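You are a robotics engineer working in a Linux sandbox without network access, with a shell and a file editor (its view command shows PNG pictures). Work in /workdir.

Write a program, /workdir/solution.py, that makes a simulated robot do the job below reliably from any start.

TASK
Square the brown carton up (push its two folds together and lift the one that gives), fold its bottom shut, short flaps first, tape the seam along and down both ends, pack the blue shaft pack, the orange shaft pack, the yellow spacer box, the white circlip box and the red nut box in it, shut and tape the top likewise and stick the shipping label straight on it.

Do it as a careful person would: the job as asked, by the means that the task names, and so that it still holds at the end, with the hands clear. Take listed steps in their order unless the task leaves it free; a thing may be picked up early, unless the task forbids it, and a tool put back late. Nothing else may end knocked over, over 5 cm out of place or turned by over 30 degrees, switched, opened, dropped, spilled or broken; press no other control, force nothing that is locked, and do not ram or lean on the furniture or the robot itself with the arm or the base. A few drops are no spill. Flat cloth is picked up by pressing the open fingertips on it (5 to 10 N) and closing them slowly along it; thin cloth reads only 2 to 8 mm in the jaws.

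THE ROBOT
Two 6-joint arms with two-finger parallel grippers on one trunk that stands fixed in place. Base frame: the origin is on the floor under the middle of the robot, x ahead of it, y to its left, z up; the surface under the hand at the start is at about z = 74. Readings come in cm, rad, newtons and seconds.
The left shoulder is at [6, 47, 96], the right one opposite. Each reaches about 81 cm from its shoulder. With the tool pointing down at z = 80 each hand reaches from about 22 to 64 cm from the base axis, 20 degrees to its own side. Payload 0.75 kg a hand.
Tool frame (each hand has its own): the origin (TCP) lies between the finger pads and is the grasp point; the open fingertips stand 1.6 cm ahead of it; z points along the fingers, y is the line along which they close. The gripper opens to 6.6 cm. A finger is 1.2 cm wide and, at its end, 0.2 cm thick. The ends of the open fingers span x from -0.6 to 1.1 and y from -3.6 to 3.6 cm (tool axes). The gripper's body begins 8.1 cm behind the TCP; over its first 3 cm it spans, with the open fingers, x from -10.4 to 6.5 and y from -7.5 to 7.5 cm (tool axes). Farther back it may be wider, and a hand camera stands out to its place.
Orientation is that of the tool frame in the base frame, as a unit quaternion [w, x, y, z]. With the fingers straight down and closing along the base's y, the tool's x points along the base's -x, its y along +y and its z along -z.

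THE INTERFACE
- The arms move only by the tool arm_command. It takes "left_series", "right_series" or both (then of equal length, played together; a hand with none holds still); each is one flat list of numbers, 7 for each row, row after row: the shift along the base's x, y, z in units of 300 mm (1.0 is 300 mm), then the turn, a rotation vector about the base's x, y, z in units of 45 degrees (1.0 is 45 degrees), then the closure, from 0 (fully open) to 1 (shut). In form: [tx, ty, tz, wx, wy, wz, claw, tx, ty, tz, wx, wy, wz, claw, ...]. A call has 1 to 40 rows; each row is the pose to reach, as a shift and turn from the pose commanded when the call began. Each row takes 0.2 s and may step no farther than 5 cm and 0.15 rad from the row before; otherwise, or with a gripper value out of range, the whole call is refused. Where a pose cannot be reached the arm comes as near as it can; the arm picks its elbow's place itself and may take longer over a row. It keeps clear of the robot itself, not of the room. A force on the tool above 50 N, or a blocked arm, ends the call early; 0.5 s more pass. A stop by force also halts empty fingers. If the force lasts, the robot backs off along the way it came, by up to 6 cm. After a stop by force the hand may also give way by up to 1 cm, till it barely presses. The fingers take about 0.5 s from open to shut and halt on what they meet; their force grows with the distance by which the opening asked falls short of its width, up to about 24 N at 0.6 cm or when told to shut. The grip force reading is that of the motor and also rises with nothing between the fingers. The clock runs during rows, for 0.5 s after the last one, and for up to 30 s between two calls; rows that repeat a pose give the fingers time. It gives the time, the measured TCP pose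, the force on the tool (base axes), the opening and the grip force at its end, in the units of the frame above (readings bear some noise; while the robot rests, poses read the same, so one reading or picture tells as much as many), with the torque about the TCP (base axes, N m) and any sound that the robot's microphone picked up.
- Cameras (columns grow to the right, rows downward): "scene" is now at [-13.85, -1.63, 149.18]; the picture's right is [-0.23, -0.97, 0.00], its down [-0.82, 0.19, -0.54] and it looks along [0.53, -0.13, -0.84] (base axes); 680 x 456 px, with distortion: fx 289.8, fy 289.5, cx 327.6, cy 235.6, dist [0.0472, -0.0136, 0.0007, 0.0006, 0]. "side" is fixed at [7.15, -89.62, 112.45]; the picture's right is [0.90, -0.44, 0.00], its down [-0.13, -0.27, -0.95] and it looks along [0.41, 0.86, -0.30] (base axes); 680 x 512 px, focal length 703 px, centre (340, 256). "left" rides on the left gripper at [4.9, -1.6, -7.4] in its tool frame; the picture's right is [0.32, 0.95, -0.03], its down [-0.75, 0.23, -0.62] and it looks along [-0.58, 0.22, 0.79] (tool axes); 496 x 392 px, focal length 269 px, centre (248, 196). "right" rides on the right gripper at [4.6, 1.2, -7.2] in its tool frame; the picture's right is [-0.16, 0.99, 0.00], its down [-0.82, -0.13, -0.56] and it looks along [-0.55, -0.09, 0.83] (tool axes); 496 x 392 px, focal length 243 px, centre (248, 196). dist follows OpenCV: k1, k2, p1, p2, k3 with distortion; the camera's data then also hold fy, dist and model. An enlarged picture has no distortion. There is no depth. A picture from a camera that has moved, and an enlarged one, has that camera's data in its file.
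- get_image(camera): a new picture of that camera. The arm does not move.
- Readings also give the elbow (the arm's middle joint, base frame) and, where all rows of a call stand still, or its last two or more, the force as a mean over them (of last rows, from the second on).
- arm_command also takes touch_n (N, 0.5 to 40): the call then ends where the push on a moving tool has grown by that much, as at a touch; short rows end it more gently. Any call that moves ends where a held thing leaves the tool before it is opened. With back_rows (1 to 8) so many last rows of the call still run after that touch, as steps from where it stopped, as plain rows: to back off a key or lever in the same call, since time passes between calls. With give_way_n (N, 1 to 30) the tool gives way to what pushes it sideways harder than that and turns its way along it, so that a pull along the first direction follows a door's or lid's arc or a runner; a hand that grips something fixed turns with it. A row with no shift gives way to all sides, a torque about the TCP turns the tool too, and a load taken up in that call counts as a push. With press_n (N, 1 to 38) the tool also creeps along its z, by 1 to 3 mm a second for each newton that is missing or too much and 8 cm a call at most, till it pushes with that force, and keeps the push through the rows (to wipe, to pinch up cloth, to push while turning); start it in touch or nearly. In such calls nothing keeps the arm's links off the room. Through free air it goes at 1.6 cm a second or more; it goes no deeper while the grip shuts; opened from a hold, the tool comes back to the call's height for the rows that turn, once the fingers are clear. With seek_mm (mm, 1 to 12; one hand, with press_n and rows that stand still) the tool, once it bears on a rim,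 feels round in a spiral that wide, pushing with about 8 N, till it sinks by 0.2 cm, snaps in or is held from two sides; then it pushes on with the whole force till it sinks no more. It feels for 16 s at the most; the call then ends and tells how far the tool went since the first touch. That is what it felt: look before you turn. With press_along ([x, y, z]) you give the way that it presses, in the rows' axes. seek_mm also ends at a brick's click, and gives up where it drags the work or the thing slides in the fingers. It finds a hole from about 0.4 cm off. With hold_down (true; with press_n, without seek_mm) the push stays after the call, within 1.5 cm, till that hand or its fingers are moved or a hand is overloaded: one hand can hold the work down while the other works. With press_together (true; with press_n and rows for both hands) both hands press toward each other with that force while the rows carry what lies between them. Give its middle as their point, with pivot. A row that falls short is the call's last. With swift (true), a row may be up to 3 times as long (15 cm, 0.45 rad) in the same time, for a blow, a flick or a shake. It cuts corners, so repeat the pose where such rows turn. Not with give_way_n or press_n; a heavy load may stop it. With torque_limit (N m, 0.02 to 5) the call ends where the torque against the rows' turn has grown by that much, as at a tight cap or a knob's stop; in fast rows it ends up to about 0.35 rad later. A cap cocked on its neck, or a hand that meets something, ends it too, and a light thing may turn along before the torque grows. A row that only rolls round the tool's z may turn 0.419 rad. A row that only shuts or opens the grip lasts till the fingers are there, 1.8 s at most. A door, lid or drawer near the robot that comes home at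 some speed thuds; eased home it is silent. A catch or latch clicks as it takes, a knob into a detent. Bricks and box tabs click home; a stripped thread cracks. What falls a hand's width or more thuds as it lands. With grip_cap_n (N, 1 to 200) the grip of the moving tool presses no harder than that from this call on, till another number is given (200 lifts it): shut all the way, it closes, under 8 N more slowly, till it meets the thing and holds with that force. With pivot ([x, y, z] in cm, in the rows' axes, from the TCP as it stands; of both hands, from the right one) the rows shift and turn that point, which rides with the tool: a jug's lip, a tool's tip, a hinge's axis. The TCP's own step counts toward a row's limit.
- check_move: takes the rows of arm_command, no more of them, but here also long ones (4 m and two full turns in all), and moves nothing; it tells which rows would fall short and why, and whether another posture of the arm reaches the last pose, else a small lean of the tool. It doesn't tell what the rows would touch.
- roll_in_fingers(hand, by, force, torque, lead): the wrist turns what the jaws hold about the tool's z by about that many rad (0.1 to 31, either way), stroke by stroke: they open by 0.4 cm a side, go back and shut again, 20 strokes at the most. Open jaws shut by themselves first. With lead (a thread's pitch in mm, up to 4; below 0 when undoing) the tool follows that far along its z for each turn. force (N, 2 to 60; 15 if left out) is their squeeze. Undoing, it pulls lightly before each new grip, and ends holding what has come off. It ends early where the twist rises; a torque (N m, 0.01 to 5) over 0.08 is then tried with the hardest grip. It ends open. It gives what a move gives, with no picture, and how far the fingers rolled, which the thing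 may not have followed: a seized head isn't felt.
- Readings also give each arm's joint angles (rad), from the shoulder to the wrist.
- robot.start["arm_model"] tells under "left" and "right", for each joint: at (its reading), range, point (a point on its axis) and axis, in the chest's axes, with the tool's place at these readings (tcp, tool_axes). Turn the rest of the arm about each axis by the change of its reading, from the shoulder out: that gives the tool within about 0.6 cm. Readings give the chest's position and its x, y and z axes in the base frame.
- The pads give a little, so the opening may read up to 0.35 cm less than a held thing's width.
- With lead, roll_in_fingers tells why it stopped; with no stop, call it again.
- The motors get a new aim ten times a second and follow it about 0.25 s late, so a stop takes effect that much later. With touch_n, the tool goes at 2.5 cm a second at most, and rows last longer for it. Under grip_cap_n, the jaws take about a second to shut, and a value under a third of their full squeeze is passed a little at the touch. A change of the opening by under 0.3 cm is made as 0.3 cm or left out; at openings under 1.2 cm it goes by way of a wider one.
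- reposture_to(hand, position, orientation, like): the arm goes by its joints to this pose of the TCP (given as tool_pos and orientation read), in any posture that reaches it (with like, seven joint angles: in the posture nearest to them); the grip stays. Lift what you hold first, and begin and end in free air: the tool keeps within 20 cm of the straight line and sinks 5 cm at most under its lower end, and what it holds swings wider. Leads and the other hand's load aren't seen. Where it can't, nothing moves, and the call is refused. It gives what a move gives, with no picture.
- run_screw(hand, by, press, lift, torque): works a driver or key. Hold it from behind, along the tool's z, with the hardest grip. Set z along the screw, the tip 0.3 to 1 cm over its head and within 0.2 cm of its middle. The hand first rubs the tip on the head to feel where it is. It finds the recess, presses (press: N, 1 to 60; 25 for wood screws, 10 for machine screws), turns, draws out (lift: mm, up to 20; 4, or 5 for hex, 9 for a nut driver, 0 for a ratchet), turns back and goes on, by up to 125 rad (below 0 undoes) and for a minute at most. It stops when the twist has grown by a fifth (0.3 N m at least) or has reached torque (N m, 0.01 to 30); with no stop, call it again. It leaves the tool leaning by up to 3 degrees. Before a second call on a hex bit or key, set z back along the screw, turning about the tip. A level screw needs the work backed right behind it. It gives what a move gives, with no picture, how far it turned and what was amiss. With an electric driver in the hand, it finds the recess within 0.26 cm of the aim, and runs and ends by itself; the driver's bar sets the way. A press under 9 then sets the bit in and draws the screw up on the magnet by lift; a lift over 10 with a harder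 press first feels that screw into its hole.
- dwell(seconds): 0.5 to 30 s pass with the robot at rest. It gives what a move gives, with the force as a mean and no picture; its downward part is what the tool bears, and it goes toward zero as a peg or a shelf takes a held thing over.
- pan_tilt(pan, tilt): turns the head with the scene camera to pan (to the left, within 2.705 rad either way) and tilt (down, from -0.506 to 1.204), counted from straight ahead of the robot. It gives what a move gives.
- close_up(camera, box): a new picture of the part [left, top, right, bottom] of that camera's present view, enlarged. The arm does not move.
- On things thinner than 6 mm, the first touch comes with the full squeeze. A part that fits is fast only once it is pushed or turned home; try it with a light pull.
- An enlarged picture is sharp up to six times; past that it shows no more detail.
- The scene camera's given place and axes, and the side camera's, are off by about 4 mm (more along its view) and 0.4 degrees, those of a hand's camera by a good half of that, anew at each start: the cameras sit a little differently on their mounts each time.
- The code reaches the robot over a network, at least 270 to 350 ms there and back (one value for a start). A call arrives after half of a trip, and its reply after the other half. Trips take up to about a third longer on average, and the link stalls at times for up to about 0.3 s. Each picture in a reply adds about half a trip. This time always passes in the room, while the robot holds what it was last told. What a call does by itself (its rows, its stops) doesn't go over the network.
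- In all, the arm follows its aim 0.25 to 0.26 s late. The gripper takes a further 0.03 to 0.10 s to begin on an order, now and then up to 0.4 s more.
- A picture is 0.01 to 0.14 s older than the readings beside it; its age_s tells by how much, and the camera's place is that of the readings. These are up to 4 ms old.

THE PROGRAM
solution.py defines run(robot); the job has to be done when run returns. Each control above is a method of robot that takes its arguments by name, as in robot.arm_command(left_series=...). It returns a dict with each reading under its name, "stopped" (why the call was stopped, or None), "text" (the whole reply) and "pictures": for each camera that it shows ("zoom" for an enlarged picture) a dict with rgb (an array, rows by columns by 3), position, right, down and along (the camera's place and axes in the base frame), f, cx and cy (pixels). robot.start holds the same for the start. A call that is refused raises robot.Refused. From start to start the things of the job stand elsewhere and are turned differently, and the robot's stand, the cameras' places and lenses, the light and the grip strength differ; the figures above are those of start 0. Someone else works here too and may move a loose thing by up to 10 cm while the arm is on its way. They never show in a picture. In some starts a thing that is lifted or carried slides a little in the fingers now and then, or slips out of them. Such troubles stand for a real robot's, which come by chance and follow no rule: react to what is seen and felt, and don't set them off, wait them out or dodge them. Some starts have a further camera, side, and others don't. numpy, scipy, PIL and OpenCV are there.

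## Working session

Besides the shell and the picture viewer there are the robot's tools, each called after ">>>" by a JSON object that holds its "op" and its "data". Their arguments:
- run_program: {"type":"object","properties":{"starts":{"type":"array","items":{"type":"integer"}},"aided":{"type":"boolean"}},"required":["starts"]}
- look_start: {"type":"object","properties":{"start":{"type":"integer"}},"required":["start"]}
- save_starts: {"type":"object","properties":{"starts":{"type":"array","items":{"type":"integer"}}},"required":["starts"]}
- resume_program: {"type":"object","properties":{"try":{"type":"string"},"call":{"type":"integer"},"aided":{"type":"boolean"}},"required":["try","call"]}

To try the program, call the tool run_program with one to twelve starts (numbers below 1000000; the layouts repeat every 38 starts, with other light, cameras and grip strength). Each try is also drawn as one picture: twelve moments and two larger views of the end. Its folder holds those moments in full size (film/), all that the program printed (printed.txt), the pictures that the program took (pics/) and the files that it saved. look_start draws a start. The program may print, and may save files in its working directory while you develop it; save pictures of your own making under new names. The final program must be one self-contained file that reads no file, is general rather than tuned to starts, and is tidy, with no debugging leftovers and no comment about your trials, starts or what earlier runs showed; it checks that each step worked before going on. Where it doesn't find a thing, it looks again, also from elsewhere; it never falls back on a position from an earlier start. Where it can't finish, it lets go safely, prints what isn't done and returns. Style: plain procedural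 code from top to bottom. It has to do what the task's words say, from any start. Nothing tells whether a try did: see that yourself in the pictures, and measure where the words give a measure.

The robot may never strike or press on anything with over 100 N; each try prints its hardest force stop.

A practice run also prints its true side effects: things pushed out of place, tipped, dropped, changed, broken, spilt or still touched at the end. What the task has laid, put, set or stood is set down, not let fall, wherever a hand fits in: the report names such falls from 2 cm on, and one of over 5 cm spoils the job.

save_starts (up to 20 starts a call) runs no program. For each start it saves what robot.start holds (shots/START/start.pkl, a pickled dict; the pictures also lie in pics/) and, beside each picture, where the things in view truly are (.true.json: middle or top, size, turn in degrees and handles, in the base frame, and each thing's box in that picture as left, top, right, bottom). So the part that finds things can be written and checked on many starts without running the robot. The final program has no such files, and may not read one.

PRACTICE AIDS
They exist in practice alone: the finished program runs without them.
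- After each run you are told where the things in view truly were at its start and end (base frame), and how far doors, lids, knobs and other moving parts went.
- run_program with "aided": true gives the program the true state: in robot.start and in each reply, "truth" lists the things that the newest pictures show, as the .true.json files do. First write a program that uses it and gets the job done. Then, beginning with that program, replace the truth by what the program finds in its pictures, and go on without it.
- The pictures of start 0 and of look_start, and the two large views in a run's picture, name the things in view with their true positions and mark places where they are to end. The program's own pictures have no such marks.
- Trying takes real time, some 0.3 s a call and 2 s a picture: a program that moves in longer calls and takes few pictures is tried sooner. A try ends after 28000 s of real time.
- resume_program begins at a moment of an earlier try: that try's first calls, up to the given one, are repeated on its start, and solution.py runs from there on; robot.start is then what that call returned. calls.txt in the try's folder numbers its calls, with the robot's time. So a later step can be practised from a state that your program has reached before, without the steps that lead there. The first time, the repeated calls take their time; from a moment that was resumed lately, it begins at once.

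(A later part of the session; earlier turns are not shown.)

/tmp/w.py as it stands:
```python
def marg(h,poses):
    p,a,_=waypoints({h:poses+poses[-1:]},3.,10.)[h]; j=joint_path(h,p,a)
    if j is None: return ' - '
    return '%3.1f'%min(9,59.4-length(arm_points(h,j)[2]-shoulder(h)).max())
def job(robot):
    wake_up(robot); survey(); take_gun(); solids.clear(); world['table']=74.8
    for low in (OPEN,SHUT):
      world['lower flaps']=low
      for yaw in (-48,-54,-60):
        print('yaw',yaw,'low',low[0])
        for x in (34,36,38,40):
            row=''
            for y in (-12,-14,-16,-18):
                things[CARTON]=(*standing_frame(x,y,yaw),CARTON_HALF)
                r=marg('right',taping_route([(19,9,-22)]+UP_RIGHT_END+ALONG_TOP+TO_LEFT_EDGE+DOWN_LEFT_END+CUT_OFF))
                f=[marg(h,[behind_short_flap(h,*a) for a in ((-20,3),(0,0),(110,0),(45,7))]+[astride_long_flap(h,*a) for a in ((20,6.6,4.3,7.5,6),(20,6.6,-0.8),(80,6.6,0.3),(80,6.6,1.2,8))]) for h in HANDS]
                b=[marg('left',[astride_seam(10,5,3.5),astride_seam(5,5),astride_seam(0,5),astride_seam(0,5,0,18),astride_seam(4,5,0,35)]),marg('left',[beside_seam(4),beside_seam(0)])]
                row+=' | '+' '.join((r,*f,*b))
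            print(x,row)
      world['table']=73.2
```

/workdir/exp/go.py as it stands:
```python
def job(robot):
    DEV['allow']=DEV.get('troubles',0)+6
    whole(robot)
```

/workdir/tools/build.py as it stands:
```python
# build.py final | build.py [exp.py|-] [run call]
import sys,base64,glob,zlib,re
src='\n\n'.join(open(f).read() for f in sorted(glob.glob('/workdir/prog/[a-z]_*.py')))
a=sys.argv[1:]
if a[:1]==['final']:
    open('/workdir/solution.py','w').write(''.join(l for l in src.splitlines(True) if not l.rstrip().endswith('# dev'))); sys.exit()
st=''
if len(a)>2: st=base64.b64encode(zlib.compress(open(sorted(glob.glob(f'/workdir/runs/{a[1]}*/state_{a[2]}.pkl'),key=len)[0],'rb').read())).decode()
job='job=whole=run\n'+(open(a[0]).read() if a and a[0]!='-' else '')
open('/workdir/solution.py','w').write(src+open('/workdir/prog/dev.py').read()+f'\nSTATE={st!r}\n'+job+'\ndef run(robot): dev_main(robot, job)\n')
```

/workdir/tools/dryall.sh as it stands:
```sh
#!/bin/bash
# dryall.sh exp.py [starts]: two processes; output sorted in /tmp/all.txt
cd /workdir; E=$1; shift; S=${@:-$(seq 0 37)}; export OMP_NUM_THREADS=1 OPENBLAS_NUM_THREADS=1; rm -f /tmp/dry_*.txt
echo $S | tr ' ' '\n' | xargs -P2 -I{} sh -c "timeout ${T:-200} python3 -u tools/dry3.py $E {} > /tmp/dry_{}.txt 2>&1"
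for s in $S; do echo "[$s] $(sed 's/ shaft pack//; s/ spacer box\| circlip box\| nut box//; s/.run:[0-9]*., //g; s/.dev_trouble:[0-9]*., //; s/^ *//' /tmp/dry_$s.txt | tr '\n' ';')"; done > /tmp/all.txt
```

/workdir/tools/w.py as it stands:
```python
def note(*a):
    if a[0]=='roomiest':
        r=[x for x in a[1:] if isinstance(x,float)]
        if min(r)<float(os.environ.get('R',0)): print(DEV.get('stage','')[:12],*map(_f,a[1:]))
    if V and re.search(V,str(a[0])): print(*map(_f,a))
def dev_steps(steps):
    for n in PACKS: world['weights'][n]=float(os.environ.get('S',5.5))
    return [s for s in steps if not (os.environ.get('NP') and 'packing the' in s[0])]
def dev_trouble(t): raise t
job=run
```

```bash
cd /workdir && for r in 109 110 111 117 120; do echo -n "$r: "; ls -d runs/${r}_* | sed 's/.*start//' | awk '{printf "%d(%d) ", $1, $1%38}'; echo; done; T=250 tools/dryall.sh tools/w.py 0 5 23 24 27 32 >/dev/null 2>&1; tail -12 /tmp/all.txt | cut -c1-200; python3 tools/build.py exp/go.py
```

```text
109: 11(11) 17(17) 18(18) 22(22) 24(24) 27(27) 29(29) 30(30) 4(4) 44(6) 50(12) 54(16) 
110: 11(11) 17(17) 24(24) 25(25) 26(26) 27(27) 31(31) 32(32) 34(34) 35(35) 37(37) 44(6) 
111: 24(24) 26(26) 46(8) 48(10) 49(11) 51(13) 52(14) 53(15) 57(19) 64(26) 66(28) 70(32) 
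117: 26(26) 39(1) 40(2) 41(3) 42(4) 43(5) 45(7) 46(8) 47(9) 52(14) 55(17) 59(21) 
120: 39(1) 52(14) 55(17) 56(18) 58(20) 60(22) 61(23) 62(24) 63(25) 65(27) 67(29) 70(32) 
[0] 0 ok 1183 425 12.9;
[5] 5 ok 1236 443 13.8;
[23] 23 ok 1238 441 12.6;
[24] squaring the 1.56 (25 40) -1.70 25 -99.00 0 inf;24 ok 1305 476 12.9;
[27] 27 ok 1200 427 11.9;
[32] squaring the 5.64 (20 0) -0.32 25 1.97 4 inf;32 ok 1266 462 12.6;
```

>>> {"op": "run_program", "data": {"starts": [38,71,74,88,92,68,69,72,73,75,82,62], "aided": true}}

```text
start 38: the program ran to its end; ended at 1809 s after 768 calls; force stops 0; side effects: none; picture: runs/123_start38/film.png
truly, at the start (base frame, cm): brown carton middle [36.7, -8.2, 74.2], turned -94.0 degrees; blue shaft pack middle [55.3, -0.3, 75.2], turned -95.0 degrees; brown carton inside top [32.2, -7.9, 82.4], turned -94.0 degrees; orange shaft pack middle [54.6, -30.7, 75.2], turned -88.0 degrees; yellow spacer box middle [45.1, 12.3, 75.6], turned -38.0 degrees; white circlip box middle [31.0, 12.9, 75.6], turned -176.0 degrees; red nut box middle [32.3, 32.5, 75.6], turned 102.0 degrees; shipping label middle [48.8, 24.0, 81.3], turned -94.0 degrees; brown carton left bottom flap middle [28.3, -2.1, 74.9], turned to 0.0 degrees (shut 90.0, open 0.0); brown carton left wall middle [37.1, -2.7, 74.9], turned to 2.0 degrees (shut 90.0, open 0.0); label feeder middle [51.4, 23.8, 77.6], turned -94.0 degrees; brown carton front bottom flap middle [27.5, -7.5, 74.2], turned to 0.0 degrees (shut 90.0, open 0.0); brown carton left top flap middle [45.8, -3.4, 74.9], turned to 0.0 degrees (shut 90.0, open 0.0); brown carton back bottom flap middle [26.4, -23.5, 75.2], turned to 0.0 degrees (shut 90.0, open 0.0); brown carton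 back wall middle [35.5, -24.2, 75.2], turned to 178.0 degrees (shut 90.0, open 0.0); brown carton front top flap middle [45.8, -8.9, 74.2], turned to 0.0 degrees (shut 90.0, open 0.0)
truly, at the end (base frame, cm): brown carton middle [42.3, -12.1, 79.3], turned -53.0 degrees; blue shaft pack middle [33.5, -18.7, 76.2], turned 127.0 degrees; brown carton inside top [35.8, -17.0, 74.8], turned -53.0 degrees; orange shaft pack middle [37.7, -15.4, 76.2], turned 127.0 degrees; yellow spacer box middle [30.5, -10.0, 79.3], turned -53.0 degrees; white circlip box middle [35.8, -17.1, 79.3], turned -53.0 degrees; red nut box middle [40.7, -23.7, 79.3], turned -53.0 degrees; shipping label middle [38.8, -14.5, 84.5], turned -142.0 degrees; red tape gun middle [38.0, -53.6, 76.7], turned 52.0 degrees
truly, parts that move: brown carton left bottom flap turns from 90 (shut) to 0 (open) degrees: 0 at the start, -15.8 to 105.3 on the way, 89.7 at the end; brown carton left wall turns from 90 (shut) to 0 (open) degrees: 2 at the start, 2 to 99.2 on the way, 91.1 at the end; brown carton front bottom flap turns from 90 (shut) to 0 (open) degrees: 0 at the start, 0 to 90.3 on the way, 90 at the end; brown carton left top flap turns from 90 (shut) to 0 (open) degrees: 0 at the start, -15.4 to 105.8 on the way, 89.9 at the end; brown carton back bottom flap turns from 90 (shut) to 0 (open) degrees: 0 at the start, 0 to 90.3 on the way, 90 at the end; brown carton back wall turns from 90 (shut) to 0 (open) degrees: 178 at the start, 45 to 178 on the way, 88.9 at the end; brown carton front top flap turns from 90 (shut) to 0 (open) degrees: 0 at the start, -9.5 to 90.3 on the way, 90.2 at the end; brown carton right bottom flap turns from 90 (shut) to 0 (open) degrees: -0 at the start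, -15.6 to 108 on the way, 89.7 at the end

start 71: the program ran to its end; ended at 1713 s after 769 calls; force stops 2, the hardest at 50 N; side effects: none; picture: runs/123_start71/film.png
truly, at the start (base frame, cm): brown carton middle [46.1, 3.7, 74.1], turned -95.0 degrees; blue shaft pack middle [68.8, 22.4, 75.2], turned 172.0 degrees; brown carton inside top [41.7, 4.1, 82.3], turned -95.0 degrees; orange shaft pack middle [61.2, -20.8, 75.2], turned -98.0 degrees; yellow spacer box middle [43.1, 23.8, 75.5], turned 157.0 degrees; white circlip box middle [43.3, 41.3, 75.5], turned -58.0 degrees; red nut box middle [33.7, 24.9, 75.5], turned 89.0 degrees; shipping label middle [58.5, 35.8, 81.3], turned -95.0 degrees; brown carton back bottom flap middle [35.7, -11.5, 75.1], turned to 0.0 degrees (shut 90.0, open 0.0); brown carton front bottom flap middle [37.0, 4.5, 74.1], turned to 0.0 degrees (shut 90.0, open 0.0); brown carton back wall middle [44.8, -12.2, 75.1], turned to 178.0 degrees (shut 90.0, open 0.0); brown carton right bottom flap middle [35.6, -17.0, 74.4], turned to -0.0 degrees (shut 90.0, open 0.0); brown carton left bottom flap middle [37.9, 9.9, 74.8], turned to 0.0 degrees (shut 90.0, open 0.0); brown carton right wall middle [44.3, -17.7, 74.4], turned to 2.0 degrees (shut 90.0, open 0.0); brown carton left wall middle [46.6, 9.2, 74.8], turned to 2.0 degrees (shut 90.0, open 0.0); brown carton back top flap middle [53.9, -13.0, 75.1], turned to 0.0 degrees (shut 90.0, open 0.0)
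truly, at the end (base frame, cm): brown carton middle [45.2, -12.4, 79.2], turned -53.0 degrees; blue shaft pack middle [36.5, -18.7, 76.1], turned 127.0 degrees; brown carton inside top [38.7, -17.3, 74.7], turned -53.0 degrees; orange shaft pack middle [40.6, -15.6, 76.1], turned -53.0 degrees; yellow spacer box middle [43.8, -24.0, 79.3], turned -53.0 degrees; white circlip box middle [33.6, -10.5, 79.3], turned -53.0 degrees; red nut box middle [39.0, -17.3, 79.3], turned -53.0 degrees; shipping label middle [42.0, -14.7, 84.5], turned -142.0 degrees
truly, parts that move: brown carton back bottom flap turns from 90 (shut) to 0 (open) degrees: 0 at the start, -0.1 to 90.3 on the way, 90 at the end; brown carton front bottom flap turns from 90 (shut) to 0 (open) degrees: 0 at the start, 0 to 90.3 on the way, 90 at the end; brown carton back wall turns from 90 (shut) to 0 (open) degrees: 178 at the start, 45 to 178 on the way, 88.2 at the end; brown carton right bottom flap turns from 90 (shut) to 0 (open) degrees: -0 at the start, -10.3 to 109.4 on the way, 89.7 at the end; brown carton left bottom flap turns from 90 (shut) to 0 (open) degrees: 0 at the start, -14.6 to 104.6 on the way, 89.7 at the end; brown carton right wall turns from 90 (shut) to 0 (open) degrees: 2 at the start, 2 to 135 on the way, 91.8 at the end; brown carton left wall turns from 90 (shut) to 0 (open) degrees: 2 at the start, 2 to 99.2 on the way, 91.8 at the end; brown carton back top flap turns from 90 (shut) to 0 (open) degrees: 0 at the start, -10.1 to 90.3 on the way, 90.1 at the end
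Trouble in shutting and taping its bottom: stopped in row 7 (right hand): the force on the tool passed its limit at 50 N (the readings are from after the stop); the commanded pose is now the measured one.
While clearing the hands: stopped in row 7 (right hand): the force on the tool passed its limit at 50 N (the readings are from after the stop); the commanded pose is now the measured one.

start 74: the program ran to its end; ended at 1890 s after 852 calls; force stops 0; side effects: none; picture: runs/123_start74/film.png
truly, at the start (base frame, cm): brown carton middle [45.5, -17.2, 74.3], turned -94.0 degrees; blue shaft pack middle [63.4, -13.1, 75.3], turned -90.0 degrees; brown carton inside top [41.1, -16.9, 82.5], turned -94.0 degrees; orange shaft pack middle [63.2, -40.7, 75.3], turned -93.0 degrees; yellow spacer box middle [49.8, 1.6, 75.8], turned 168.0 degrees; white circlip box middle [47.2, 13.4, 75.7], turned 176.0 degrees; red nut box middle [34.3, 17.7, 75.7], turned 33.0 degrees; shipping label middle [57.4, 15.1, 81.5], turned -94.0 degrees; brown carton back bottom flap middle [35.3, -32.5, 75.3], turned to 0.0 degrees (shut 90.0, open 0.0); brown carton front bottom flap middle [36.4, -16.6, 74.3], turned to 0.0 degrees (shut 90.0, open 0.0); brown carton back wall middle [44.4, -33.1, 75.3], turned to 178.0 degrees (shut 90.0, open 0.0); brown carton left bottom flap middle [37.2, -11.1, 75.0], turned to 0.0 degrees (shut 90.0, open 0.0); brown carton right bottom flap middle [35.3, -38.0, 74.6], turned to -0.0 degrees (shut 90.0, open 0.0); brown carton left wall middle [45.9, -11.7, 75.0], turned to 2.0 degrees (shut 90.0, open 0.0); brown carton back top flap middle [53.5, -33.8, 75.3], turned to 0.0 degrees (shut 90.0, open 0.0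); brown carton front top flap middle [54.6, -17.8, 74.3], turned to 0.0 degrees (shut 90.0, open 0.0)
truly, at the end (base frame, cm): brown carton middle [45.9, -12.1, 79.4], turned -52.0 degrees; blue shaft pack middle [36.8, -18.9, 76.3], turned -52.0 degrees; brown carton inside top [39.4, -17.1, 74.9], turned -52.0 degrees; orange shaft pack middle [41.3, -15.3, 76.3], turned 128.0 degrees; yellow spacer box middle [44.8, -23.4, 79.4], turned -52.0 degrees; white circlip box middle [34.4, -10.4, 79.4], turned -52.0 degrees; red nut box middle [39.3, -17.0, 79.4], turned 128.0 degrees; shipping label middle [42.5, -14.6, 84.6], turned -140.0 degrees; red tape gun middle [48.0, -59.9, 76.8], turned -47.0 degrees
truly, parts that move: brown carton back bottom flap turns from 90 (shut) to 0 (open) degrees: 0 at the start, -0.8 to 90.3 on the way, 90 at the end; brown carton front bottom flap turns from 90 (shut) to 0 (open) degrees: 0 at the start, -0.2 to 90.3 on the way, 90 at the end; brown carton back wall turns from 90 (shut) to 0 (open) degrees: 178 at the start, 45 to 178 on the way, 87.9 at the end; brown carton left bottom flap turns from 90 (shut) to 0 (open) degrees: 0 at the start, -13.7 to 101.8 on the way, 89.7 at the end; brown carton right bottom flap turns from 90 (shut) to 0 (open) degrees: -0 at the start, -10.3 to 109.2 on the way, 89.7 at the end; brown carton left wall turns from 90 (shut) to 0 (open) degrees: 2 at the start, 2 to 105.8 on the way, 92.1 at the end; brown carton back top flap turns from 90 (shut) to 0 (open) degrees: 0 at the start, -9.4 to 90.3 on the way, 90.1 at the end; brown carton front top flap turns from 90 (shut) to 0 (open) degrees: 0 at the start, -9.7 to 90.3 on the way, 90.2 at the end
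Trouble in making room: the yellow spacer box is too heavy at this reach.
Trouble in making room: the yellow spacer box is too heavy at this reach.
Trouble in making room: the yellow spacer box was moved.

start 88: the program ran to its end; ended at 1793 s after 815 calls; force stops 0; side effects: none; picture: runs/123_start88/film.png
truly, at the start (base frame, cm): brown carton middle [41.9, -8.7, 74.7], turned -103.0 degrees; blue shaft pack middle [56.8, -33.9, 75.7], turned 77.0 degrees; brown carton inside top [37.5, -7.7, 82.9], turned -103.0 degrees; orange shaft pack middle [61.0, -3.9, 75.7], turned 74.0 degrees; yellow spacer box middle [48.1, 18.1, 76.2], turned -107.0 degrees; white circlip box middle [31.9, 14.9, 76.2], turned -102.0 degrees; red nut box middle [39.8, 29.0, 76.2], turned -145.0 degrees; shipping label middle [58.9, 21.2, 81.9], turned -103.0 degrees; brown carton left bottom flap middle [34.6, -1.4, 75.4], turned to 0.0 degrees (shut 90.0, open 0.0); brown carton back bottom flap middle [29.3, -22.2, 75.7], turned to 0.0 degrees (shut 90.0, open 0.0); brown carton front bottom flap middle [33.0, -6.6, 74.7], turned to 0.0 degrees (shut 90.0, open 0.0); brown carton back wall middle [38.2, -24.3, 75.7], turned to 178.0 degrees (shut 90.0, open 0.0); brown carton left wall middle [43.1, -3.4, 75.4], turned to 2.0 degrees (shut 90.0, open 0.0); brown carton back top flap middle [47.1, -26.4, 75.7], turned to 0.0 degrees (shut 90.0, open 0.0); brown carton front top flap middle [50.8, -10.8, 74.7], turned to 0.0 degrees (shut 90.0, open 0.0); brown carton left top flap middle [51.7, -5.4, 75.4], turned to 0.0 degrees (shut 90.0, open 0.0)
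truly, at the end (base frame, cm): brown carton middle [44.3, -12.0, 79.8], turned -52.0 degrees; blue shaft pack middle [35.6, -18.6, 76.7], turned 129.0 degrees; brown carton inside top [37.9, -17.0, 75.3], turned -52.0 degrees; orange shaft pack middle [39.9, -15.4, 76.7], turned 128.0 degrees; yellow spacer box middle [32.9, -10.4, 79.9], turned -51.0 degrees; white circlip box middle [43.0, -24.0, 79.9], turned 128.0 degrees; red nut box middle [38.1, -17.1, 79.9], turned -51.0 degrees; shipping label middle [41.0, -14.6, 85.0], turned -141.0 degrees; red tape gun middle [36.1, -50.5, 77.2], turned -57.0 degrees
truly, parts that move: brown carton left bottom flap turns from 90 (shut) to 0 (open) degrees: 0 at the start, -14.6 to 103.3 on the way, 89.7 at the end; brown carton back bottom flap turns from 90 (shut) to 0 (open) degrees: 0 at the start, 0 to 90.3 on the way, 90 at the end; brown carton front bottom flap turns from 90 (shut) to 0 (open) degrees: 0 at the start, 0 to 90.3 on the way, 90 at the end; brown carton back wall turns from 90 (shut) to 0 (open) degrees: 178 at the start, 45 to 178 on the way, 89.1 at the end; brown carton left wall turns from 90 (shut) to 0 (open) degrees: 2 at the start, 2 to 106 on the way, 90.9 at the end; brown carton back top flap turns from 90 (shut) to 0 (open) degrees: 0 at the start, -9.6 to 90.3 on the way, 90.1 at the end; brown carton front top flap turns from 90 (shut) to 0 (open) degrees: 0 at the start, -9.5 to 90.3 on the way, 90.2 at the end; brown carton left top flap turns from 90 (shut) to 0 (open) degrees: 0 at the start, -15 to 101.9 on the way, 89.9 at the end
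Trouble in packing the blue shaft pack: the blue shaft pack is too heavy at this reach.
Trouble in packing the blue shaft pack: stopped in row 6 (right hand): the held thing left the tool; the commanded pose is now the measured one.
Trouble in packing the orange shaft pack: stopped in row 7 (right hand): the arm was blocked; the commanded pose is now the measured one.
Trouble in packing the orange shaft pack: the orange shaft pack is too heavy at this reach.

start 92: the program ran to its end; ended at 1761 s after 765 calls; force stops 0; side effects: none; picture: runs/123_start92/film.png
truly, at the start (base frame, cm): brown carton middle [39.2, -8.8, 74.1], turned -98.0 degrees; blue shaft pack middle [53.8, -28.6, 75.1], turned 76.0 degrees; brown carton inside top [34.8, -8.2, 82.2], turned -98.0 degrees; orange shaft pack middle [56.3, -2.3, 75.1], turned 97.0 degrees; yellow spacer box middle [40.4, 16.8, 75.7], turned -105.0 degrees; white circlip box middle [30.8, 16.8, 75.7], turned -12.0 degrees; red nut box middle [33.7, 31.6, 75.7], turned 114.0 degrees; shipping label middle [51.5, 27.3, 81.2], turned -106.0 degrees; brown carton front bottom flap middle [30.2, -7.5, 74.1], turned to 0.0 degrees (shut 90.0, open 0.0); brown carton left bottom flap middle [31.3, -2.1, 74.7], turned to 0.0 degrees (shut 90.0, open 0.0); brown carton left wall middle [40.0, -3.3, 74.7], turned to 2.0 degrees (shut 90.0, open 0.0); brown carton back bottom flap middle [28.0, -23.4, 75.0], turned to 0.0 degrees (shut 90.0, open 0.0); brown carton back wall middle [37.1, -24.6, 75.0], turned to 178.0 degrees (shut 90.0, open 0.0); brown carton front top flap middle [48.3, -10.0, 74.1], turned to 0.0 degrees (shut 90.0, open 0.0); brown carton left top flap middle [48.6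, -4.5, 74.7], turned to 0.0 degrees (shut 90.0, open 0.0); brown carton right bottom flap middle [27.7, -28.9, 74.4], turned to -0.0 degrees (shut 90.0, open 0.0)
truly, at the end (base frame, cm): brown carton middle [43.1, -11.9, 79.1], turned -55.0 degrees; blue shaft pack middle [39.0, -14.5, 76.0], turned -56.0 degrees; brown carton inside top [36.4, -16.6, 74.7], turned -55.0 degrees; orange shaft pack middle [34.3, -17.7, 76.0], turned -55.0 degrees; yellow spacer box middle [31.4, -9.7, 79.4], turned -55.0 degrees; white circlip box middle [41.4, -23.6, 79.4], turned 125.0 degrees; red nut box middle [36.3, -16.7, 79.4], turned 125.0 degrees; shipping label middle [39.8, -14.2, 84.4], turned -144.0 degrees; red tape gun middle [35.6, -54.6, 76.6], turned 59.0 degrees
truly, parts that move: brown carton front bottom flap turns from 90 (shut) to 0 (open) degrees: 0 at the start, 0 to 90.3 on the way, 90 at the end; brown carton left bottom flap turns from 90 (shut) to 0 (open) degrees: 0 at the start, -15.2 to 104.7 on the way, 89.7 at the end; brown carton left wall turns from 90 (shut) to 0 (open) degrees: 2 at the start, 2 to 98 on the way, 92 at the end; brown carton back bottom flap turns from 90 (shut) to 0 (open) degrees: 0 at the start, 0 to 90.3 on the way, 90 at the end; brown carton back wall turns from 90 (shut) to 0 (open) degrees: 178 at the start, 45 to 178 on the way, 88 at the end; brown carton front top flap turns from 90 (shut) to 0 (open) degrees: 0 at the start, -9.4 to 90.3 on the way, 90.2 at the end; brown carton left top flap turns from 90 (shut) to 0 (open) degrees: 0 at the start, -15.5 to 104.3 on the way, 89.9 at the end; brown carton right bottom flap turns from 90 (shut) to 0 (open) degrees: -0 at the start, -10 to 110.7 on the way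, 89.7 at the end

start 68: the program ran to its end; ended at 1995 s after 888 calls; force stops 0; side effects: none; picture: runs/123_start68/film.png
truly, at the start (base frame, cm): brown carton middle [45.8, 2.0, 74.4], turned -83.0 degrees; blue shaft pack middle [66.9, -18.5, 75.4], turned 91.0 degrees; brown carton inside top [41.4, 1.4, 82.6], turned -83.0 degrees; orange shaft pack middle [66.9, 12.1, 75.4], turned 86.0 degrees; yellow spacer box middle [45.1, 41.6, 76.0], turned -65.0 degrees; white circlip box middle [38.8, 26.6, 76.0], turned -20.0 degrees; red nut box middle [34.9, 41.3, 76.0], turned -154.0 degrees; shipping label middle [57.6, 35.2, 81.5], turned -121.0 degrees; brown carton front bottom flap middle [36.7, 0.9, 74.4], turned to 0.0 degrees (shut 90.0, open 0.0); brown carton left bottom flap middle [36.5, 6.4, 75.1], turned to 0.0 degrees (shut 90.0, open 0.0); brown carton back bottom flap middle [38.6, -15.0, 75.3], turned to 0.0 degrees (shut 90.0, open 0.0); brown carton left wall middle [45.1, 7.5, 75.1], turned to 2.0 degrees (shut 90.0, open 0.0); brown carton back wall middle [47.7, -13.9, 75.3], turned to 178.0 degrees (shut 90.0, open 0.0); brown carton front top flap middle [54.9, 3.1, 74.4], turned to 0.0 degrees (shut 90.0, open 0.0); brown carton left top flap middle [53.8, 8.5, 75.1], turned to 0.0 degrees (shut 90.0, open 0.0); label feeder middle [59.8, 33.9, 77.8], turned -121.0 degrees
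truly, at the end (base frame, cm): brown carton middle [47.6, -10.9, 79.5], turned -52.0 degrees; blue shaft pack middle [43.6, -14.3, 76.4], turned 127.0 degrees; brown carton inside top [41.1, -15.8, 75.0], turned -52.0 degrees; orange shaft pack middle [39.0, -17.4, 76.4], turned 127.0 degrees; yellow spacer box middle [36.0, -9.2, 79.7], turned -53.0 degrees; white circlip box middle [46.4, -22.7, 79.7], turned 128.0 degrees; red nut box middle [41.0, -16.2, 79.7], turned -53.0 degrees; shipping label middle [44.1, -13.2, 84.7], turned -141.0 degrees
truly, parts that move: brown carton front bottom flap turns from 90 (shut) to 0 (open) degrees: 0 at the start, -0.2 to 90.3 on the way, 90 at the end; brown carton left bottom flap turns from 90 (shut) to 0 (open) degrees: 0 at the start, -14.3 to 107 on the way, 89.7 at the end; brown carton back bottom flap turns from 90 (shut) to 0 (open) degrees: 0 at the start, -0.4 to 90.3 on the way, 90 at the end; brown carton left wall turns from 90 (shut) to 0 (open) degrees: 2 at the start, 2 to 98.8 on the way, 90.5 at the end; brown carton back wall turns from 90 (shut) to 0 (open) degrees: 178 at the start, 45 to 178 on the way, 89.5 at the end; brown carton front top flap turns from 90 (shut) to 0 (open) degrees: 0 at the start, -9.7 to 90.3 on the way, 90.2 at the end; brown carton left top flap turns from 90 (shut) to 0 (open) degrees: 0 at the start, -15.8 to 104.3 on the way, 89.9 at the end; brown carton back top flap turns from 90 (shut) to 0 (open) degrees: 0 at the start, -10.2 to 90.3 on the way, 90.1 at the end
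Trouble in shutting and taping its bottom: the right arm does not reach.
Trouble in shutting and taping its bottom: the right arm does not reach.
Trouble in packing the orange shaft pack: the white circlip box was moved.

start 69: the program ran to its end; ended at 1621 s after 717 calls; force stops 1, the hardest at 50 N; side effects: none; picture: runs/123_start69/film.png
truly, at the start (base frame, cm): brown carton middle [41.9, -16.1, 74.1], turned -104.0 degrees; blue shaft pack middle [59.7, -41.5, 75.1], turned -103.0 degrees; brown carton inside top [37.6, -15.0, 82.2], turned -104.0 degrees; orange shaft pack middle [62.3, -12.0, 75.1], turned 90.0 degrees; yellow spacer box middle [38.9, 9.4, 75.7], turned -38.0 degrees; white circlip box middle [49.0, 7.4, 75.7], turned -90.0 degrees; red nut box middle [46.2, 20.0, 75.7], turned 141.0 degrees; shipping label middle [59.5, 13.4, 81.2], turned -104.0 degrees; brown carton back wall middle [38.0, -31.6, 75.0], turned to 178.0 degrees (shut 90.0, open 0.0); brown carton back bottom flap middle [29.1, -29.4, 75.0], turned to 0.0 degrees (shut 90.0, open 0.0); brown carton back top flap middle [46.8, -33.9, 75.0], turned to 0.0 degrees (shut 90.0, open 0.0); brown carton right bottom flap middle [28.2, -34.8, 74.4], turned to -0.0 degrees (shut 90.0, open 0.0); brown carton front bottom flap middle [33.1, -13.9, 74.1], turned to 0.0 degrees (shut 90.0, open 0.0); brown carton front top flap middle [50.8, -18.4, 74.1], turned to 0.0 degrees (shut 90.0, open 0.0); brown carton left wall middle [43.3, -10.8, 74.7], turned to 2.0 degrees (shut 90.0, open 0.0); brown carton left bottom flap middle [34.8, -8.6, 74.7], turned to 0.0 degrees (shut 90.0, open 0.0)
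truly, at the end (base frame, cm): brown carton middle [44.4, -12.2, 79.1], turned -52.0 degrees; blue shaft pack middle [35.5, -18.9, 76.0], turned 127.0 degrees; brown carton inside top [37.9, -17.2, 74.7], turned -52.0 degrees; orange shaft pack middle [39.9, -15.6, 76.0], turned 128.0 degrees; yellow spacer box middle [32.9, -10.4, 79.4], turned 128.0 degrees; white circlip box middle [43.1, -24.1, 79.4], turned 128.0 degrees; red nut box middle [38.0, -17.3, 79.4], turned 127.0 degrees; shipping label middle [41.0, -14.6, 84.4], turned -141.0 degrees; red tape gun middle [36.4, -59.1, 76.6], turned -64.0 degrees
truly, parts that move: brown carton back wall turns from 90 (shut) to 0 (open) degrees: 178 at the start, 45 to 178 on the way, 88.1 at the end; brown carton back bottom flap turns from 90 (shut) to 0 (open) degrees: 0 at the start, 0 to 90.3 on the way, 90 at the end; brown carton back top flap turns from 90 (shut) to 0 (open) degrees: 0 at the start, -10.2 to 90.3 on the way, 90.1 at the end; brown carton right bottom flap turns from 90 (shut) to 0 (open) degrees: -0 at the start, -11 to 106.1 on the way, 89.7 at the end; brown carton front bottom flap turns from 90 (shut) to 0 (open) degrees: 0 at the start, 0 to 90.3 on the way, 90 at the end; brown carton front top flap turns from 90 (shut) to 0 (open) degrees: 0 at the start, -9.2 to 90.3 on the way, 90.2 at the end; brown carton left wall turns from 90 (shut) to 0 (open) degrees: 2 at the start, 2 to 98.4 on the way, 91.9 at the end; brown carton left bottom flap turns from 90 (shut) to 0 (open) degrees: 0 at the start, -14.2 to 103.8 on the way, 89.7 at the end
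Trouble in taking the gun: stopped in row 1 (right hand): the force on the tool passed its limit at 50 N (the readings are from after the stop); the commanded pose is now the measured one.

start 72: the program ran to its end; ended at 1820 s after 771 calls; force stops 0; side effects: none; picture: runs/123_start72/film.png
truly, at the start (base frame, cm): blue shaft pack middle [63.4, -21.8, 75.9], turned 95.0 degrees; brown carton inside top [37.7, -3.3, 83.1], turned -80.0 degrees; orange shaft pack middle [58.3, 9.8, 75.9], turned 97.0 degrees; yellow spacer box middle [32.0, 36.4, 76.4], turned -99.0 degrees; white circlip box middle [43.3, 18.8, 76.4], turned -48.0 degrees; red nut box middle [27.1, 21.4, 76.4], turned -143.0 degrees; shipping label middle [45.7, 31.7, 82.1], turned -80.0 degrees; label feeder middle [48.2, 32.2, 78.3], turned -80.0 degrees; brown carton front bottom flap middle [33.1, -4.1, 74.9], turned to 0.0 degrees (shut 90.0, open 0.0); brown carton left bottom flap middle [32.4, 1.4, 75.6], turned to 0.0 degrees (shut 90.0, open 0.0); brown carton left wall middle [41.1, 3.0, 75.6], turned to 2.0 degrees (shut 90.0, open 0.0); brown carton back bottom flap middle [35.9, -19.8, 75.9], turned to 0.0 degrees (shut 90.0, open 0.0); brown carton back wall middle [44.9, -18.2, 75.9], turned to 178.0 degrees (shut 90.0, open 0.0); brown carton front top flap middle [51.0, -0.8, 74.9], turned to 0.0 degrees (shut 90.0, open 0.0); brown carton left top flap middle [49.7, 4.5, 75.6], turned to 0.0 degrees (shut 90.0, open 0.0); brown carton right bottom flap middle [37.3, -25.2, 75.2], turned to -0.0 degrees (shut 90.0, open 0.0)
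truly, at the end (base frame, cm): brown carton middle [44.1, -12.4, 80.0], turned -53.0 degrees; blue shaft pack middle [35.3, -18.9, 76.9], turned -54.0 degrees; brown carton inside top [37.6, -17.4, 75.5], turned -53.0 degrees; orange shaft pack middle [39.2, -15.6, 76.9], turned 126.0 degrees; yellow spacer box middle [43.1, -24.0, 80.1], turned -53.0 degrees; white circlip box middle [37.8, -16.9, 80.1], turned 130.0 degrees; red nut box middle [32.6, -10.6, 80.1], turned 127.0 degrees; shipping label middle [40.8, -15.2, 85.2], turned -142.0 degrees
truly, parts that move: brown carton front bottom flap turns from 90 (shut) to 0 (open) degrees: 0 at the start, 0 to 90.3 on the way, 90 at the end; brown carton left bottom flap turns from 90 (shut) to 0 (open) degrees: 0 at the start, -14.9 to 102.9 on the way, 89.7 at the end; brown carton left wall turns from 90 (shut) to 0 (open) degrees: 2 at the start, 2 to 107.6 on the way, 91 at the end; brown carton back bottom flap turns from 90 (shut) to 0 (open) degrees: 0 at the start, -0.2 to 90.3 on the way, 90 at the end; brown carton back wall turns from 90 (shut) to 0 (open) degrees: 178 at the start, 45 to 178 on the way, 89 at the end; brown carton front top flap turns from 90 (shut) to 0 (open) degrees: 0 at the start, -8.6 to 90.3 on the way, 90.2 at the end; brown carton left top flap turns from 90 (shut) to 0 (open) degrees: 0 at the start, -14.9 to 104.5 on the way, 89.9 at the end; brown carton right bottom flap turns from 90 (shut) to 0 (open) degrees: -0 at the start, -10 to 109.2 on the way, 89.7 at the end

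start 73: the program ran to its end; ended at 1583 s after 684 calls; force stops 0; side effects: none; picture: runs/123_start73/film.png
truly, at the start (base frame, cm): brown carton middle [40.4, -11.9, 73.9], turned -97.0 degrees; blue shaft pack middle [58.0, -10.0, 74.9], turned -97.0 degrees; brown carton inside top [36.0, -11.4, 82.0], turned -97.0 degrees; orange shaft pack middle [55.1, -37.4, 74.9], turned -103.0 degrees; yellow spacer box middle [43.6, 26.1, 75.4], turned -114.0 degrees; white circlip box middle [40.7, 9.6, 75.4], turned 74.0 degrees; red nut box middle [32.5, 20.7, 75.4], turned -36.0 degrees; shipping label middle [53.9, 19.8, 81.0], turned -97.0 degrees; brown carton back wall middle [38.6, -27.8, 74.8], turned to 178.0 degrees (shut 90.0, open 0.0); brown carton back bottom flap middle [29.5, -26.7, 74.8], turned to 0.0 degrees (shut 90.0, open 0.0); brown carton front bottom flap middle [31.4, -10.8, 73.9], turned to 0.0 degrees (shut 90.0, open 0.0); brown carton back top flap middle [47.6, -28.8, 74.8], turned to 0.0 degrees (shut 90.0, open 0.0); brown carton left wall middle [41.1, -6.4, 74.5], turned to 2.0 degrees (shut 90.0, open 0.0); brown carton left bottom flap middle [32.4, -5.4, 74.5], turned to 0.0 degrees (shut 90.0, open 0.0); brown carton front top flap middle [49.5, -13.0, 73.9], turned to 0.0 degrees (shut 90.0, open 0.0); brown carton left top flap middle [49.8, -7.4, 74.5], turned to 0.0 degrees (shut 90.0, open 0.0)
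truly, at the end (base frame, cm): brown carton middle [43.8, -12.0, 78.9], turned -52.0 degrees; blue shaft pack middle [34.9, -18.7, 75.8], turned -51.0 degrees; brown carton inside top [37.3, -17.0, 74.5], turned -52.0 degrees; orange shaft pack middle [39.2, -15.4, 75.8], turned 128.0 degrees; yellow spacer box middle [42.7, -23.8, 79.1], turned -52.0 degrees; white circlip box middle [32.2, -10.3, 79.1], turned -52.0 degrees; red nut box middle [37.4, -16.8, 79.1], turned -52.0 degrees; shipping label middle [40.5, -14.4, 84.2], turned -141.0 degrees; red tape gun middle [41.0, -55.1, 76.4], turned -32.0 degrees
truly, parts that move: brown carton back wall turns from 90 (shut) to 0 (open) degrees: 178 at the start, 45 to 178 on the way, 89 at the end; brown carton back bottom flap turns from 90 (shut) to 0 (open) degrees: 0 at the start, 0 to 90.3 on the way, 90 at the end; brown carton front bottom flap turns from 90 (shut) to 0 (open) degrees: 0 at the start, 0 to 90.3 on the way, 90 at the end; brown carton back top flap turns from 90 (shut) to 0 (open) degrees: 0 at the start, -9.7 to 90.3 on the way, 90.1 at the end; brown carton left wall turns from 90 (shut) to 0 (open) degrees: 2 at the start, 2 to 99.2 on the way, 91 at the end; brown carton left bottom flap turns from 90 (shut) to 0 (open) degrees: 0 at the start, -14.4 to 103.6 on the way, 89.7 at the end; brown carton front top flap turns from 90 (shut) to 0 (open) degrees: 0 at the start, -10.2 to 90.3 on the way, 90.2 at the end; brown carton left top flap turns from 90 (shut) to 0 (open) degrees: 0 at the start, -15.4 to 103.4 on the way, 89.9 at the end

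start 75: the program ran to its end; ended at 1880 s after 784 calls; force stops 0; side effects: none; picture: runs/123_start75/film.png
truly, at the start (base frame, cm): brown carton middle [46.4, -18.2, 73.5], turned -108.0 degrees; blue shaft pack middle [66.9, -14.9, 74.5], turned -89.0 degrees; brown carton inside top [42.1, -16.9, 81.6], turned -108.0 degrees; orange shaft pack middle [59.4, -37.6, 74.5], turned -97.0 degrees; yellow spacer box middle [42.6, 4.3, 75.0], turned -53.0 degrees; white circlip box middle [42.9, 24.3, 75.0], turned -30.0 degrees; red nut box middle [44.8, 13.0, 75.0], turned -11.0 degrees; shipping label middle [65.3, 13.4, 80.6], turned -141.0 degrees; brown carton back bottom flap middle [32.8, -30.7, 74.4], turned to 0.0 degrees (shut 90.0, open 0.0); brown carton back wall middle [41.5, -33.5, 74.4], turned to 178.0 degrees (shut 90.0, open 0.0); brown carton front bottom flap middle [37.7, -15.5, 73.5], turned to 0.0 degrees (shut 90.0, open 0.0); brown carton left bottom flap middle [39.7, -10.3, 74.1], turned to 0.0 degrees (shut 90.0, open 0.0); brown carton left wall middle [48.1, -13.0, 74.1], turned to 2.0 degrees (shut 90.0, open 0.0); brown carton right bottom flap middle [31.5, -36.1, 73.7], turned to -0.0 degrees (shut 90.0, open 0.0); brown carton back top flap middle [50.2, -36.3, 74.4], turned to 0.0 degrees (shut 90.0, open 0.0); brown carton front top flap middle [55.1, -21.0, 73.5], turned to 0.0 degrees (shut 90.0, open 0.0)
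truly, at the end (base frame, cm): brown carton middle [45.5, -12.2, 78.5], turned -53.0 degrees; blue shaft pack middle [41.0, -15.4, 75.4], turned 125.0 degrees; brown carton inside top [38.9, -17.1, 74.1], turned -53.0 degrees; orange shaft pack middle [37.0, -18.6, 75.4], turned -53.0 degrees; yellow spacer box middle [44.1, -24.2, 78.7], turned 127.0 degrees; white circlip box middle [33.8, -10.5, 78.7], turned -53.0 degrees; red nut box middle [39.0, -17.2, 78.7], turned 127.0 degrees; shipping label middle [42.2, -14.7, 83.8], turned -142.0 degrees; red tape gun middle [39.5, -65.1, 76.0], turned 58.0 degrees
truly, parts that move: brown carton back bottom flap turns from 90 (shut) to 0 (open) degrees: 0 at the start, 0 to 90.3 on the way, 90 at the end; brown carton back wall turns from 90 (shut) to 0 (open) degrees: 178 at the start, 45 to 178 on the way, 89.4 at the end; brown carton front bottom flap turns from 90 (shut) to 0 (open) degrees: 0 at the start, 0 to 90.3 on the way, 90 at the end; brown carton left bottom flap turns from 90 (shut) to 0 (open) degrees: 0 at the start, -14.9 to 103.6 on the way, 89.7 at the end; brown carton left wall turns from 90 (shut) to 0 (open) degrees: 2 at the start, 2 to 99 on the way, 90.6 at the end; brown carton right bottom flap turns from 90 (shut) to 0 (open) degrees: -0 at the start, -10.5 to 109.2 on the way, 89.7 at the end; brown carton back top flap turns from 90 (shut) to 0 (open) degrees: 0 at the start, -10.5 to 90.3 on the way, 90.1 at the end; brown carton front top flap turns from 90 (shut) to 0 (open) degrees: 0 at the start, -9.2 to 90.3 on the way, 90.2 at the end

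start 82: the program ran to its end; ended at 1718 s after 748 calls; force stops 0; side effects: none; picture: runs/123_start82/film.png
truly, at the start (base frame, cm): brown carton middle [35.9, -2.7, 74.3], turned -94.0 degrees; blue shaft pack middle [57.8, -25.1, 75.3], turned -98.0 degrees; brown carton inside top [31.5, -2.4, 82.5], turned -94.0 degrees; orange shaft pack middle [67.7, 14.0, 75.3], turned 170.0 degrees; yellow spacer box middle [52.2, 26.2, 75.8], turned 72.0 degrees; white circlip box middle [33.4, 34.5, 75.8], turned -105.0 degrees; red nut box middle [48.3, 16.9, 75.8], turned -128.0 degrees; shipping label middle [64.1, 26.7, 81.4], turned -105.0 degrees; brown carton front bottom flap middle [26.8, -2.1, 74.3], turned to 0.0 degrees (shut 90.0, open 0.0); brown carton back bottom flap middle [25.8, -18.1, 75.3], turned to 0.0 degrees (shut 90.0, open 0.0); brown carton left bottom flap middle [27.5, 3.4, 75.0], turned to 0.0 degrees (shut 90.0, open 0.0); brown carton back wall middle [34.9, -18.6, 75.3], turned to 178.0 degrees (shut 90.0, open 0.0); brown carton left wall middle [36.3, 2.8, 75.0], turned to 2.0 degrees (shut 90.0, open 0.0); brown carton front top flap middle [45.0, -3.3, 74.3], turned to 0.0 degrees (shut 90.0, open 0.0); brown carton back top flap middle [44.0, -19.2, 75.3], turned to 0.0 degrees (shut 90.0, open 0.0); brown carton left top flap middle [45.0, 2.3, 75.0], turned to 0.0 degrees (shut 90.0, open 0.0)
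truly, at the end (base frame, cm): brown carton middle [43.8, -12.0, 79.4], turned -53.0 degrees; blue shaft pack middle [39.4, -15.7, 76.3], turned -52.0 degrees; brown carton inside top [37.2, -16.9, 74.9], turned -53.0 degrees; orange shaft pack middle [35.4, -18.6, 76.3], turned 127.0 degrees; yellow spacer box middle [42.7, -24.1, 79.5], turned -52.0 degrees; white circlip box middle [32.3, -10.5, 79.5], turned -53.0 degrees; red nut box middle [37.3, -17.3, 79.5], turned -53.0 degrees; shipping label middle [40.3, -14.7, 84.6], turned -142.0 degrees; red tape gun middle [41.8, -47.0, 76.8], turned -29.0 degrees
truly, parts that move: brown carton front bottom flap turns from 90 (shut) to 0 (open) degrees: 0 at the start, 0 to 90.3 on the way, 90 at the end; brown carton back bottom flap turns from 90 (shut) to 0 (open) degrees: 0 at the start, 0 to 90.3 on the way, 90 at the end; brown carton left bottom flap turns from 90 (shut) to 0 (open) degrees: 0 at the start, -17 to 104.7 on the way, 89.7 at the end; brown carton back wall turns from 90 (shut) to 0 (open) degrees: 178 at the start, 45.9 to 178 on the way, 90.3 at the end; brown carton left wall turns from 90 (shut) to 0 (open) degrees: 2 at the start, 2 to 100.1 on the way, 89.7 at the end; brown carton front top flap turns from 90 (shut) to 0 (open) degrees: 0 at the start, -9.2 to 90.3 on the way, 90.2 at the end; brown carton back top flap turns from 90 (shut) to 0 (open) degrees: 0 at the start, -10.4 to 90.3 on the way, 90.1 at the end; brown carton left top flap turns from 90 (shut) to 0 (open) degrees: 0 at the start, -15.4 to 105.4 on the way, 89.9 at the end
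Trouble in packing the orange shaft pack: the orange shaft pack is not in the jaws.

start 62: the program ran to its end; ended at 2004 s after 878 calls; force stops 2, the hardest at 58 N; side effects: none; picture: runs/123_start62/film.png
truly, at the start (base frame, cm): brown carton middle [36.4, -19.2, 74.4], turned -114.0 degrees; blue shaft pack middle [60.4, -13.1, 75.4], turned -114.0 degrees; brown carton inside top [32.3, -17.4, 82.5], turned -114.0 degrees; orange shaft pack middle [56.2, -41.7, 75.4], turned 79.0 degrees; yellow spacer box middle [48.9, 0.3, 76.1], turned -44.0 degrees; white circlip box middle [45.9, 14.1, 76.0], turned 115.0 degrees; red nut box middle [35.3, 10.8, 76.0], turned 37.0 degrees; shipping label middle [60.3, 12.0, 81.5], turned -109.0 degrees; brown carton left bottom flap middle [30.6, -10.7, 75.0], turned to 0.0 degrees (shut 90.0, open 0.0); brown carton back wall middle [30.0, -33.9, 75.3], turned to 178.0 degrees (shut 90.0, open 0.0); brown carton left wall middle [38.6, -14.2, 75.0], turned to 2.0 degrees (shut 90.0, open 0.0); brown carton front top flap middle [44.8, -22.9, 74.4], turned to 0.0 degrees (shut 90.0, open 0.0); brown carton front bottom flap middle [28.0, -15.5, 74.4], turned to 0.0 degrees (shut 90.0, open 0.0); brown carton back top flap middle [38.3, -37.5, 75.3], turned to 0.0 degrees (shut 90.0, open 0.0); brown carton back bottom flap middle [21.6, -30.2, 75.3], turned to 0.0 degrees (shut 90.0, open 0.0); brown carton left top flap middle [46.6, -17.7, 75.0], turned to 0.0 degrees (shut 90.0, open 0.0)
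truly, at the end (base frame, cm): brown carton middle [43.9, -11.7, 79.4], turned -52.0 degrees; blue shaft pack middle [39.6, -15.2, 76.3], turned -52.0 degrees; brown carton inside top [37.5, -16.8, 75.0], turned -52.0 degrees; orange shaft pack middle [35.1, -18.3, 76.3], turned -52.0 degrees; yellow spacer box middle [32.3, -10.0, 79.7], turned -52.0 degrees; white circlip box middle [43.2, -23.2, 79.7], turned -51.0 degrees; red nut box middle [37.6, -16.9, 79.7], turned -52.0 degrees; shipping label middle [40.4, -14.3, 84.7], turned -141.0 degrees; red tape gun middle [42.7, -65.6, 76.9], turned 12.0 degrees
truly, parts that move: brown carton left bottom flap turns from 90 (shut) to 0 (open) degrees: 0 at the start, -14.5 to 104.2 on the way, 89.7 at the end; brown carton back wall turns from 90 (shut) to 0 (open) degrees: 178 at the start, 45 to 178 on the way, 88.8 at the end; brown carton left wall turns from 90 (shut) to 0 (open) degrees: 2 at the start, 2 to 98.9 on the way, 91.2 at the end; brown carton front top flap turns from 90 (shut) to 0 (open) degrees: 0 at the start, -9.7 to 90.3 on the way, 90.2 at the end; brown carton front bottom flap turns from 90 (shut) to 0 (open) degrees: 0 at the start, 0 to 90.3 on the way, 90 at the end; brown carton back top flap turns from 90 (shut) to 0 (open) degrees: 0 at the start, -10 to 90.3 on the way, 90.1 at the end; brown carton back bottom flap turns from 90 (shut) to 0 (open) degrees: 0 at the start, -0.2 to 90.3 on the way, 90 at the end; brown carton left top flap turns from 90 (shut) to 0 (open) degrees: 0 at the start, -14.9 to 103.6 on the way, 89.9 at the end
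Trouble in making room: the yellow spacer box is too heavy at this reach.
Trouble in squaring the carton up: stopped in row 3 (right hand): the force on the tool passed its limit at 58 N (the readings are from after the stop); the commanded pose is now the measured one.
Trouble in squaring the carton up: stopped in row 4 (right hand): the force on the tool passed its limit at 56 N (the readings are from after the stop); the commanded pose is now the measured one.
```

```bash
cd /workdir && rm -rf prog_123 && cp -r prog prog_123 && grep -n "TROUBLE\|RETRY\|OFF POSTURE\|RECOVERY\|UNREACH\|RESQ\|SWUNG\|NOSHIFT\|CARTON\|rake" runs/123_start*/log.txt | cut -c6-330; df -h /workdir | tail -1
```

```text
123_start62/log.txt:55:224 TROUBLE the yellow spacer box is too heavy at this reach (make_room:2552 clear_boxes:2544 move_aside:2523 take:1848 lift:1841)
123_start62/log.txt:87:286 TROUBLE stopped in row 3 (right hand): the force on the tool passed its limit at 58 N (the readings are from after the stop); the commanded pose is now the measured one (square_up:1431 take_folds:1381 exert:535 move:511 follow:379 go_on_after:408)
123_start62/log.txt:96:309 TROUBLE stopped in row 4 (right hand): the force on the tool passed its limit at 56 N (the readings are from after the stop); the commanded pose is now the measured one (square_up:1431 take_folds:1381 exert:535 move:511 follow:379 go_on_after:408)
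123_start68/log.txt:136:300 UNREACHABLE right now [ 1.3   0.32  1.09 -0.69  1.37  0.62] worst 16 27 [ 27.61   5.65 108.44] [ 1.5   0.94  0.19 -1.03  1.83  0.32] [ 1.5   0.94  0.19  2.11 -1.85 -2.82] first [ 1.3   0.32  1.09 -0.69  1.37  0.62] last [ 1.59  1.11  0.19 -1.27  1.89  0.23]
123_start68/log.txt:137:300 TROUBLE the right arm does not reach (seal:2121 run_tape:2057 lift_roller:2035 move:510 eased_path:502)
123_start68/log.txt:181:373 UNREACHABLE right now [ 1.3   0.31  1.1  -0.7   1.36  0.62] worst 16 26 [ 27.2    6.03 107.97] [ 1.52  0.96  0.19 -1.06  1.83  0.31] [ 1.52  0.96  0.19  2.08 -1.84 -2.83] first [ 1.3   0.31  1.1  -0.7   1.36  0.62] last [ 1.6   1.11  0.19 -1.28  1.88  0.23]
123_start68/log.txt:182:373 TROUBLE the right arm does not reach (seal:2121 run_tape:2057 lift_roller:2035 move:510 eased_path:502)
123_start68/log.txt:320:572 TROUBLE the white circlip box was moved (pack:2650 bring_nearer:2571 cleared_drawing_plan:2388 clear_boxes:2544 move_aside:2523 take:1844 reach_round:1813 come_around:1761 check_unmoved:1751)
123_start69/log.txt:123:294 RETRY stopped in row 1 (right hand): the force on the tool passed its limit at 50 N (the readings are from after the stop); the commanded pose is now the measured one
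123_start71/log.txt:165:365 TROUBLE stopped in row 7 (right hand): the force on the tool passed its limit at 50 N (the readings are from after the stop); the commanded pose is now the measured one (seal:2122 put_down:1900 move:511 follow:379 go_on_after:408)
123_start71/log.txt:168:374 RECOVERY stopped in row 7 (right hand): the force on the tool passed its limit at 50 N (the readings are from after the stop); the commanded pose is now the measured one
123_start74/log.txt:33:170 TROUBLE the yellow spacer box is too heavy at this reach (make_room:2552 clear_boxes:2544 move_aside:2523 take:1848 lift:1841)
123_start74/log.txt:44:197 TROUBLE the yellow spacer box is too heavy at this reach (make_room:2552 clear_boxes:2544 move_aside:2523 take:1848 lift:1841)
123_start74/log.txt:57:221 TROUBLE the yellow spacer box was moved (make_room:2552 clear_boxes:2544 move_aside:2523 take:1844 reach_round:1813 come_around:1761 check_unmoved:1751)
123_start82/log.txt:240:453 TROUBLE the orange shaft pack is not in the jaws (pack:2650 bring_nearer:2572 draw_nearer:2405)
123_start88/log.txt:204:406 TROUBLE the blue shaft pack is too heavy at this reach (pack:2649 put_in:2610 take:1848 lift:1841)
123_start88/log.txt:215:429 TROUBLE stopped in row 6 (right hand): the held thing left the tool; the commanded pose is now the measured one (pack:2649 put_in:2610 take:1851 lift:1835 rise:1819 move:511 follow:379 go_on_after:408)
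123_start88/log.txt:256:489 TROUBLE stopped in row 7 (right hand): the arm was blocked; the commanded pose is now the measured one (pack:2649 put_in:2610 take:1851 lift:1835 rise:1819 move:511 follow:379 go_on_after:408)
123_start88/log.txt:266:512 TROUBLE the orange shaft pack is too heavy at this reach (pack:2649 put_in:2610 take:1848 lift:1841)
/dev/vda        252G   25G   57G  31% /
```

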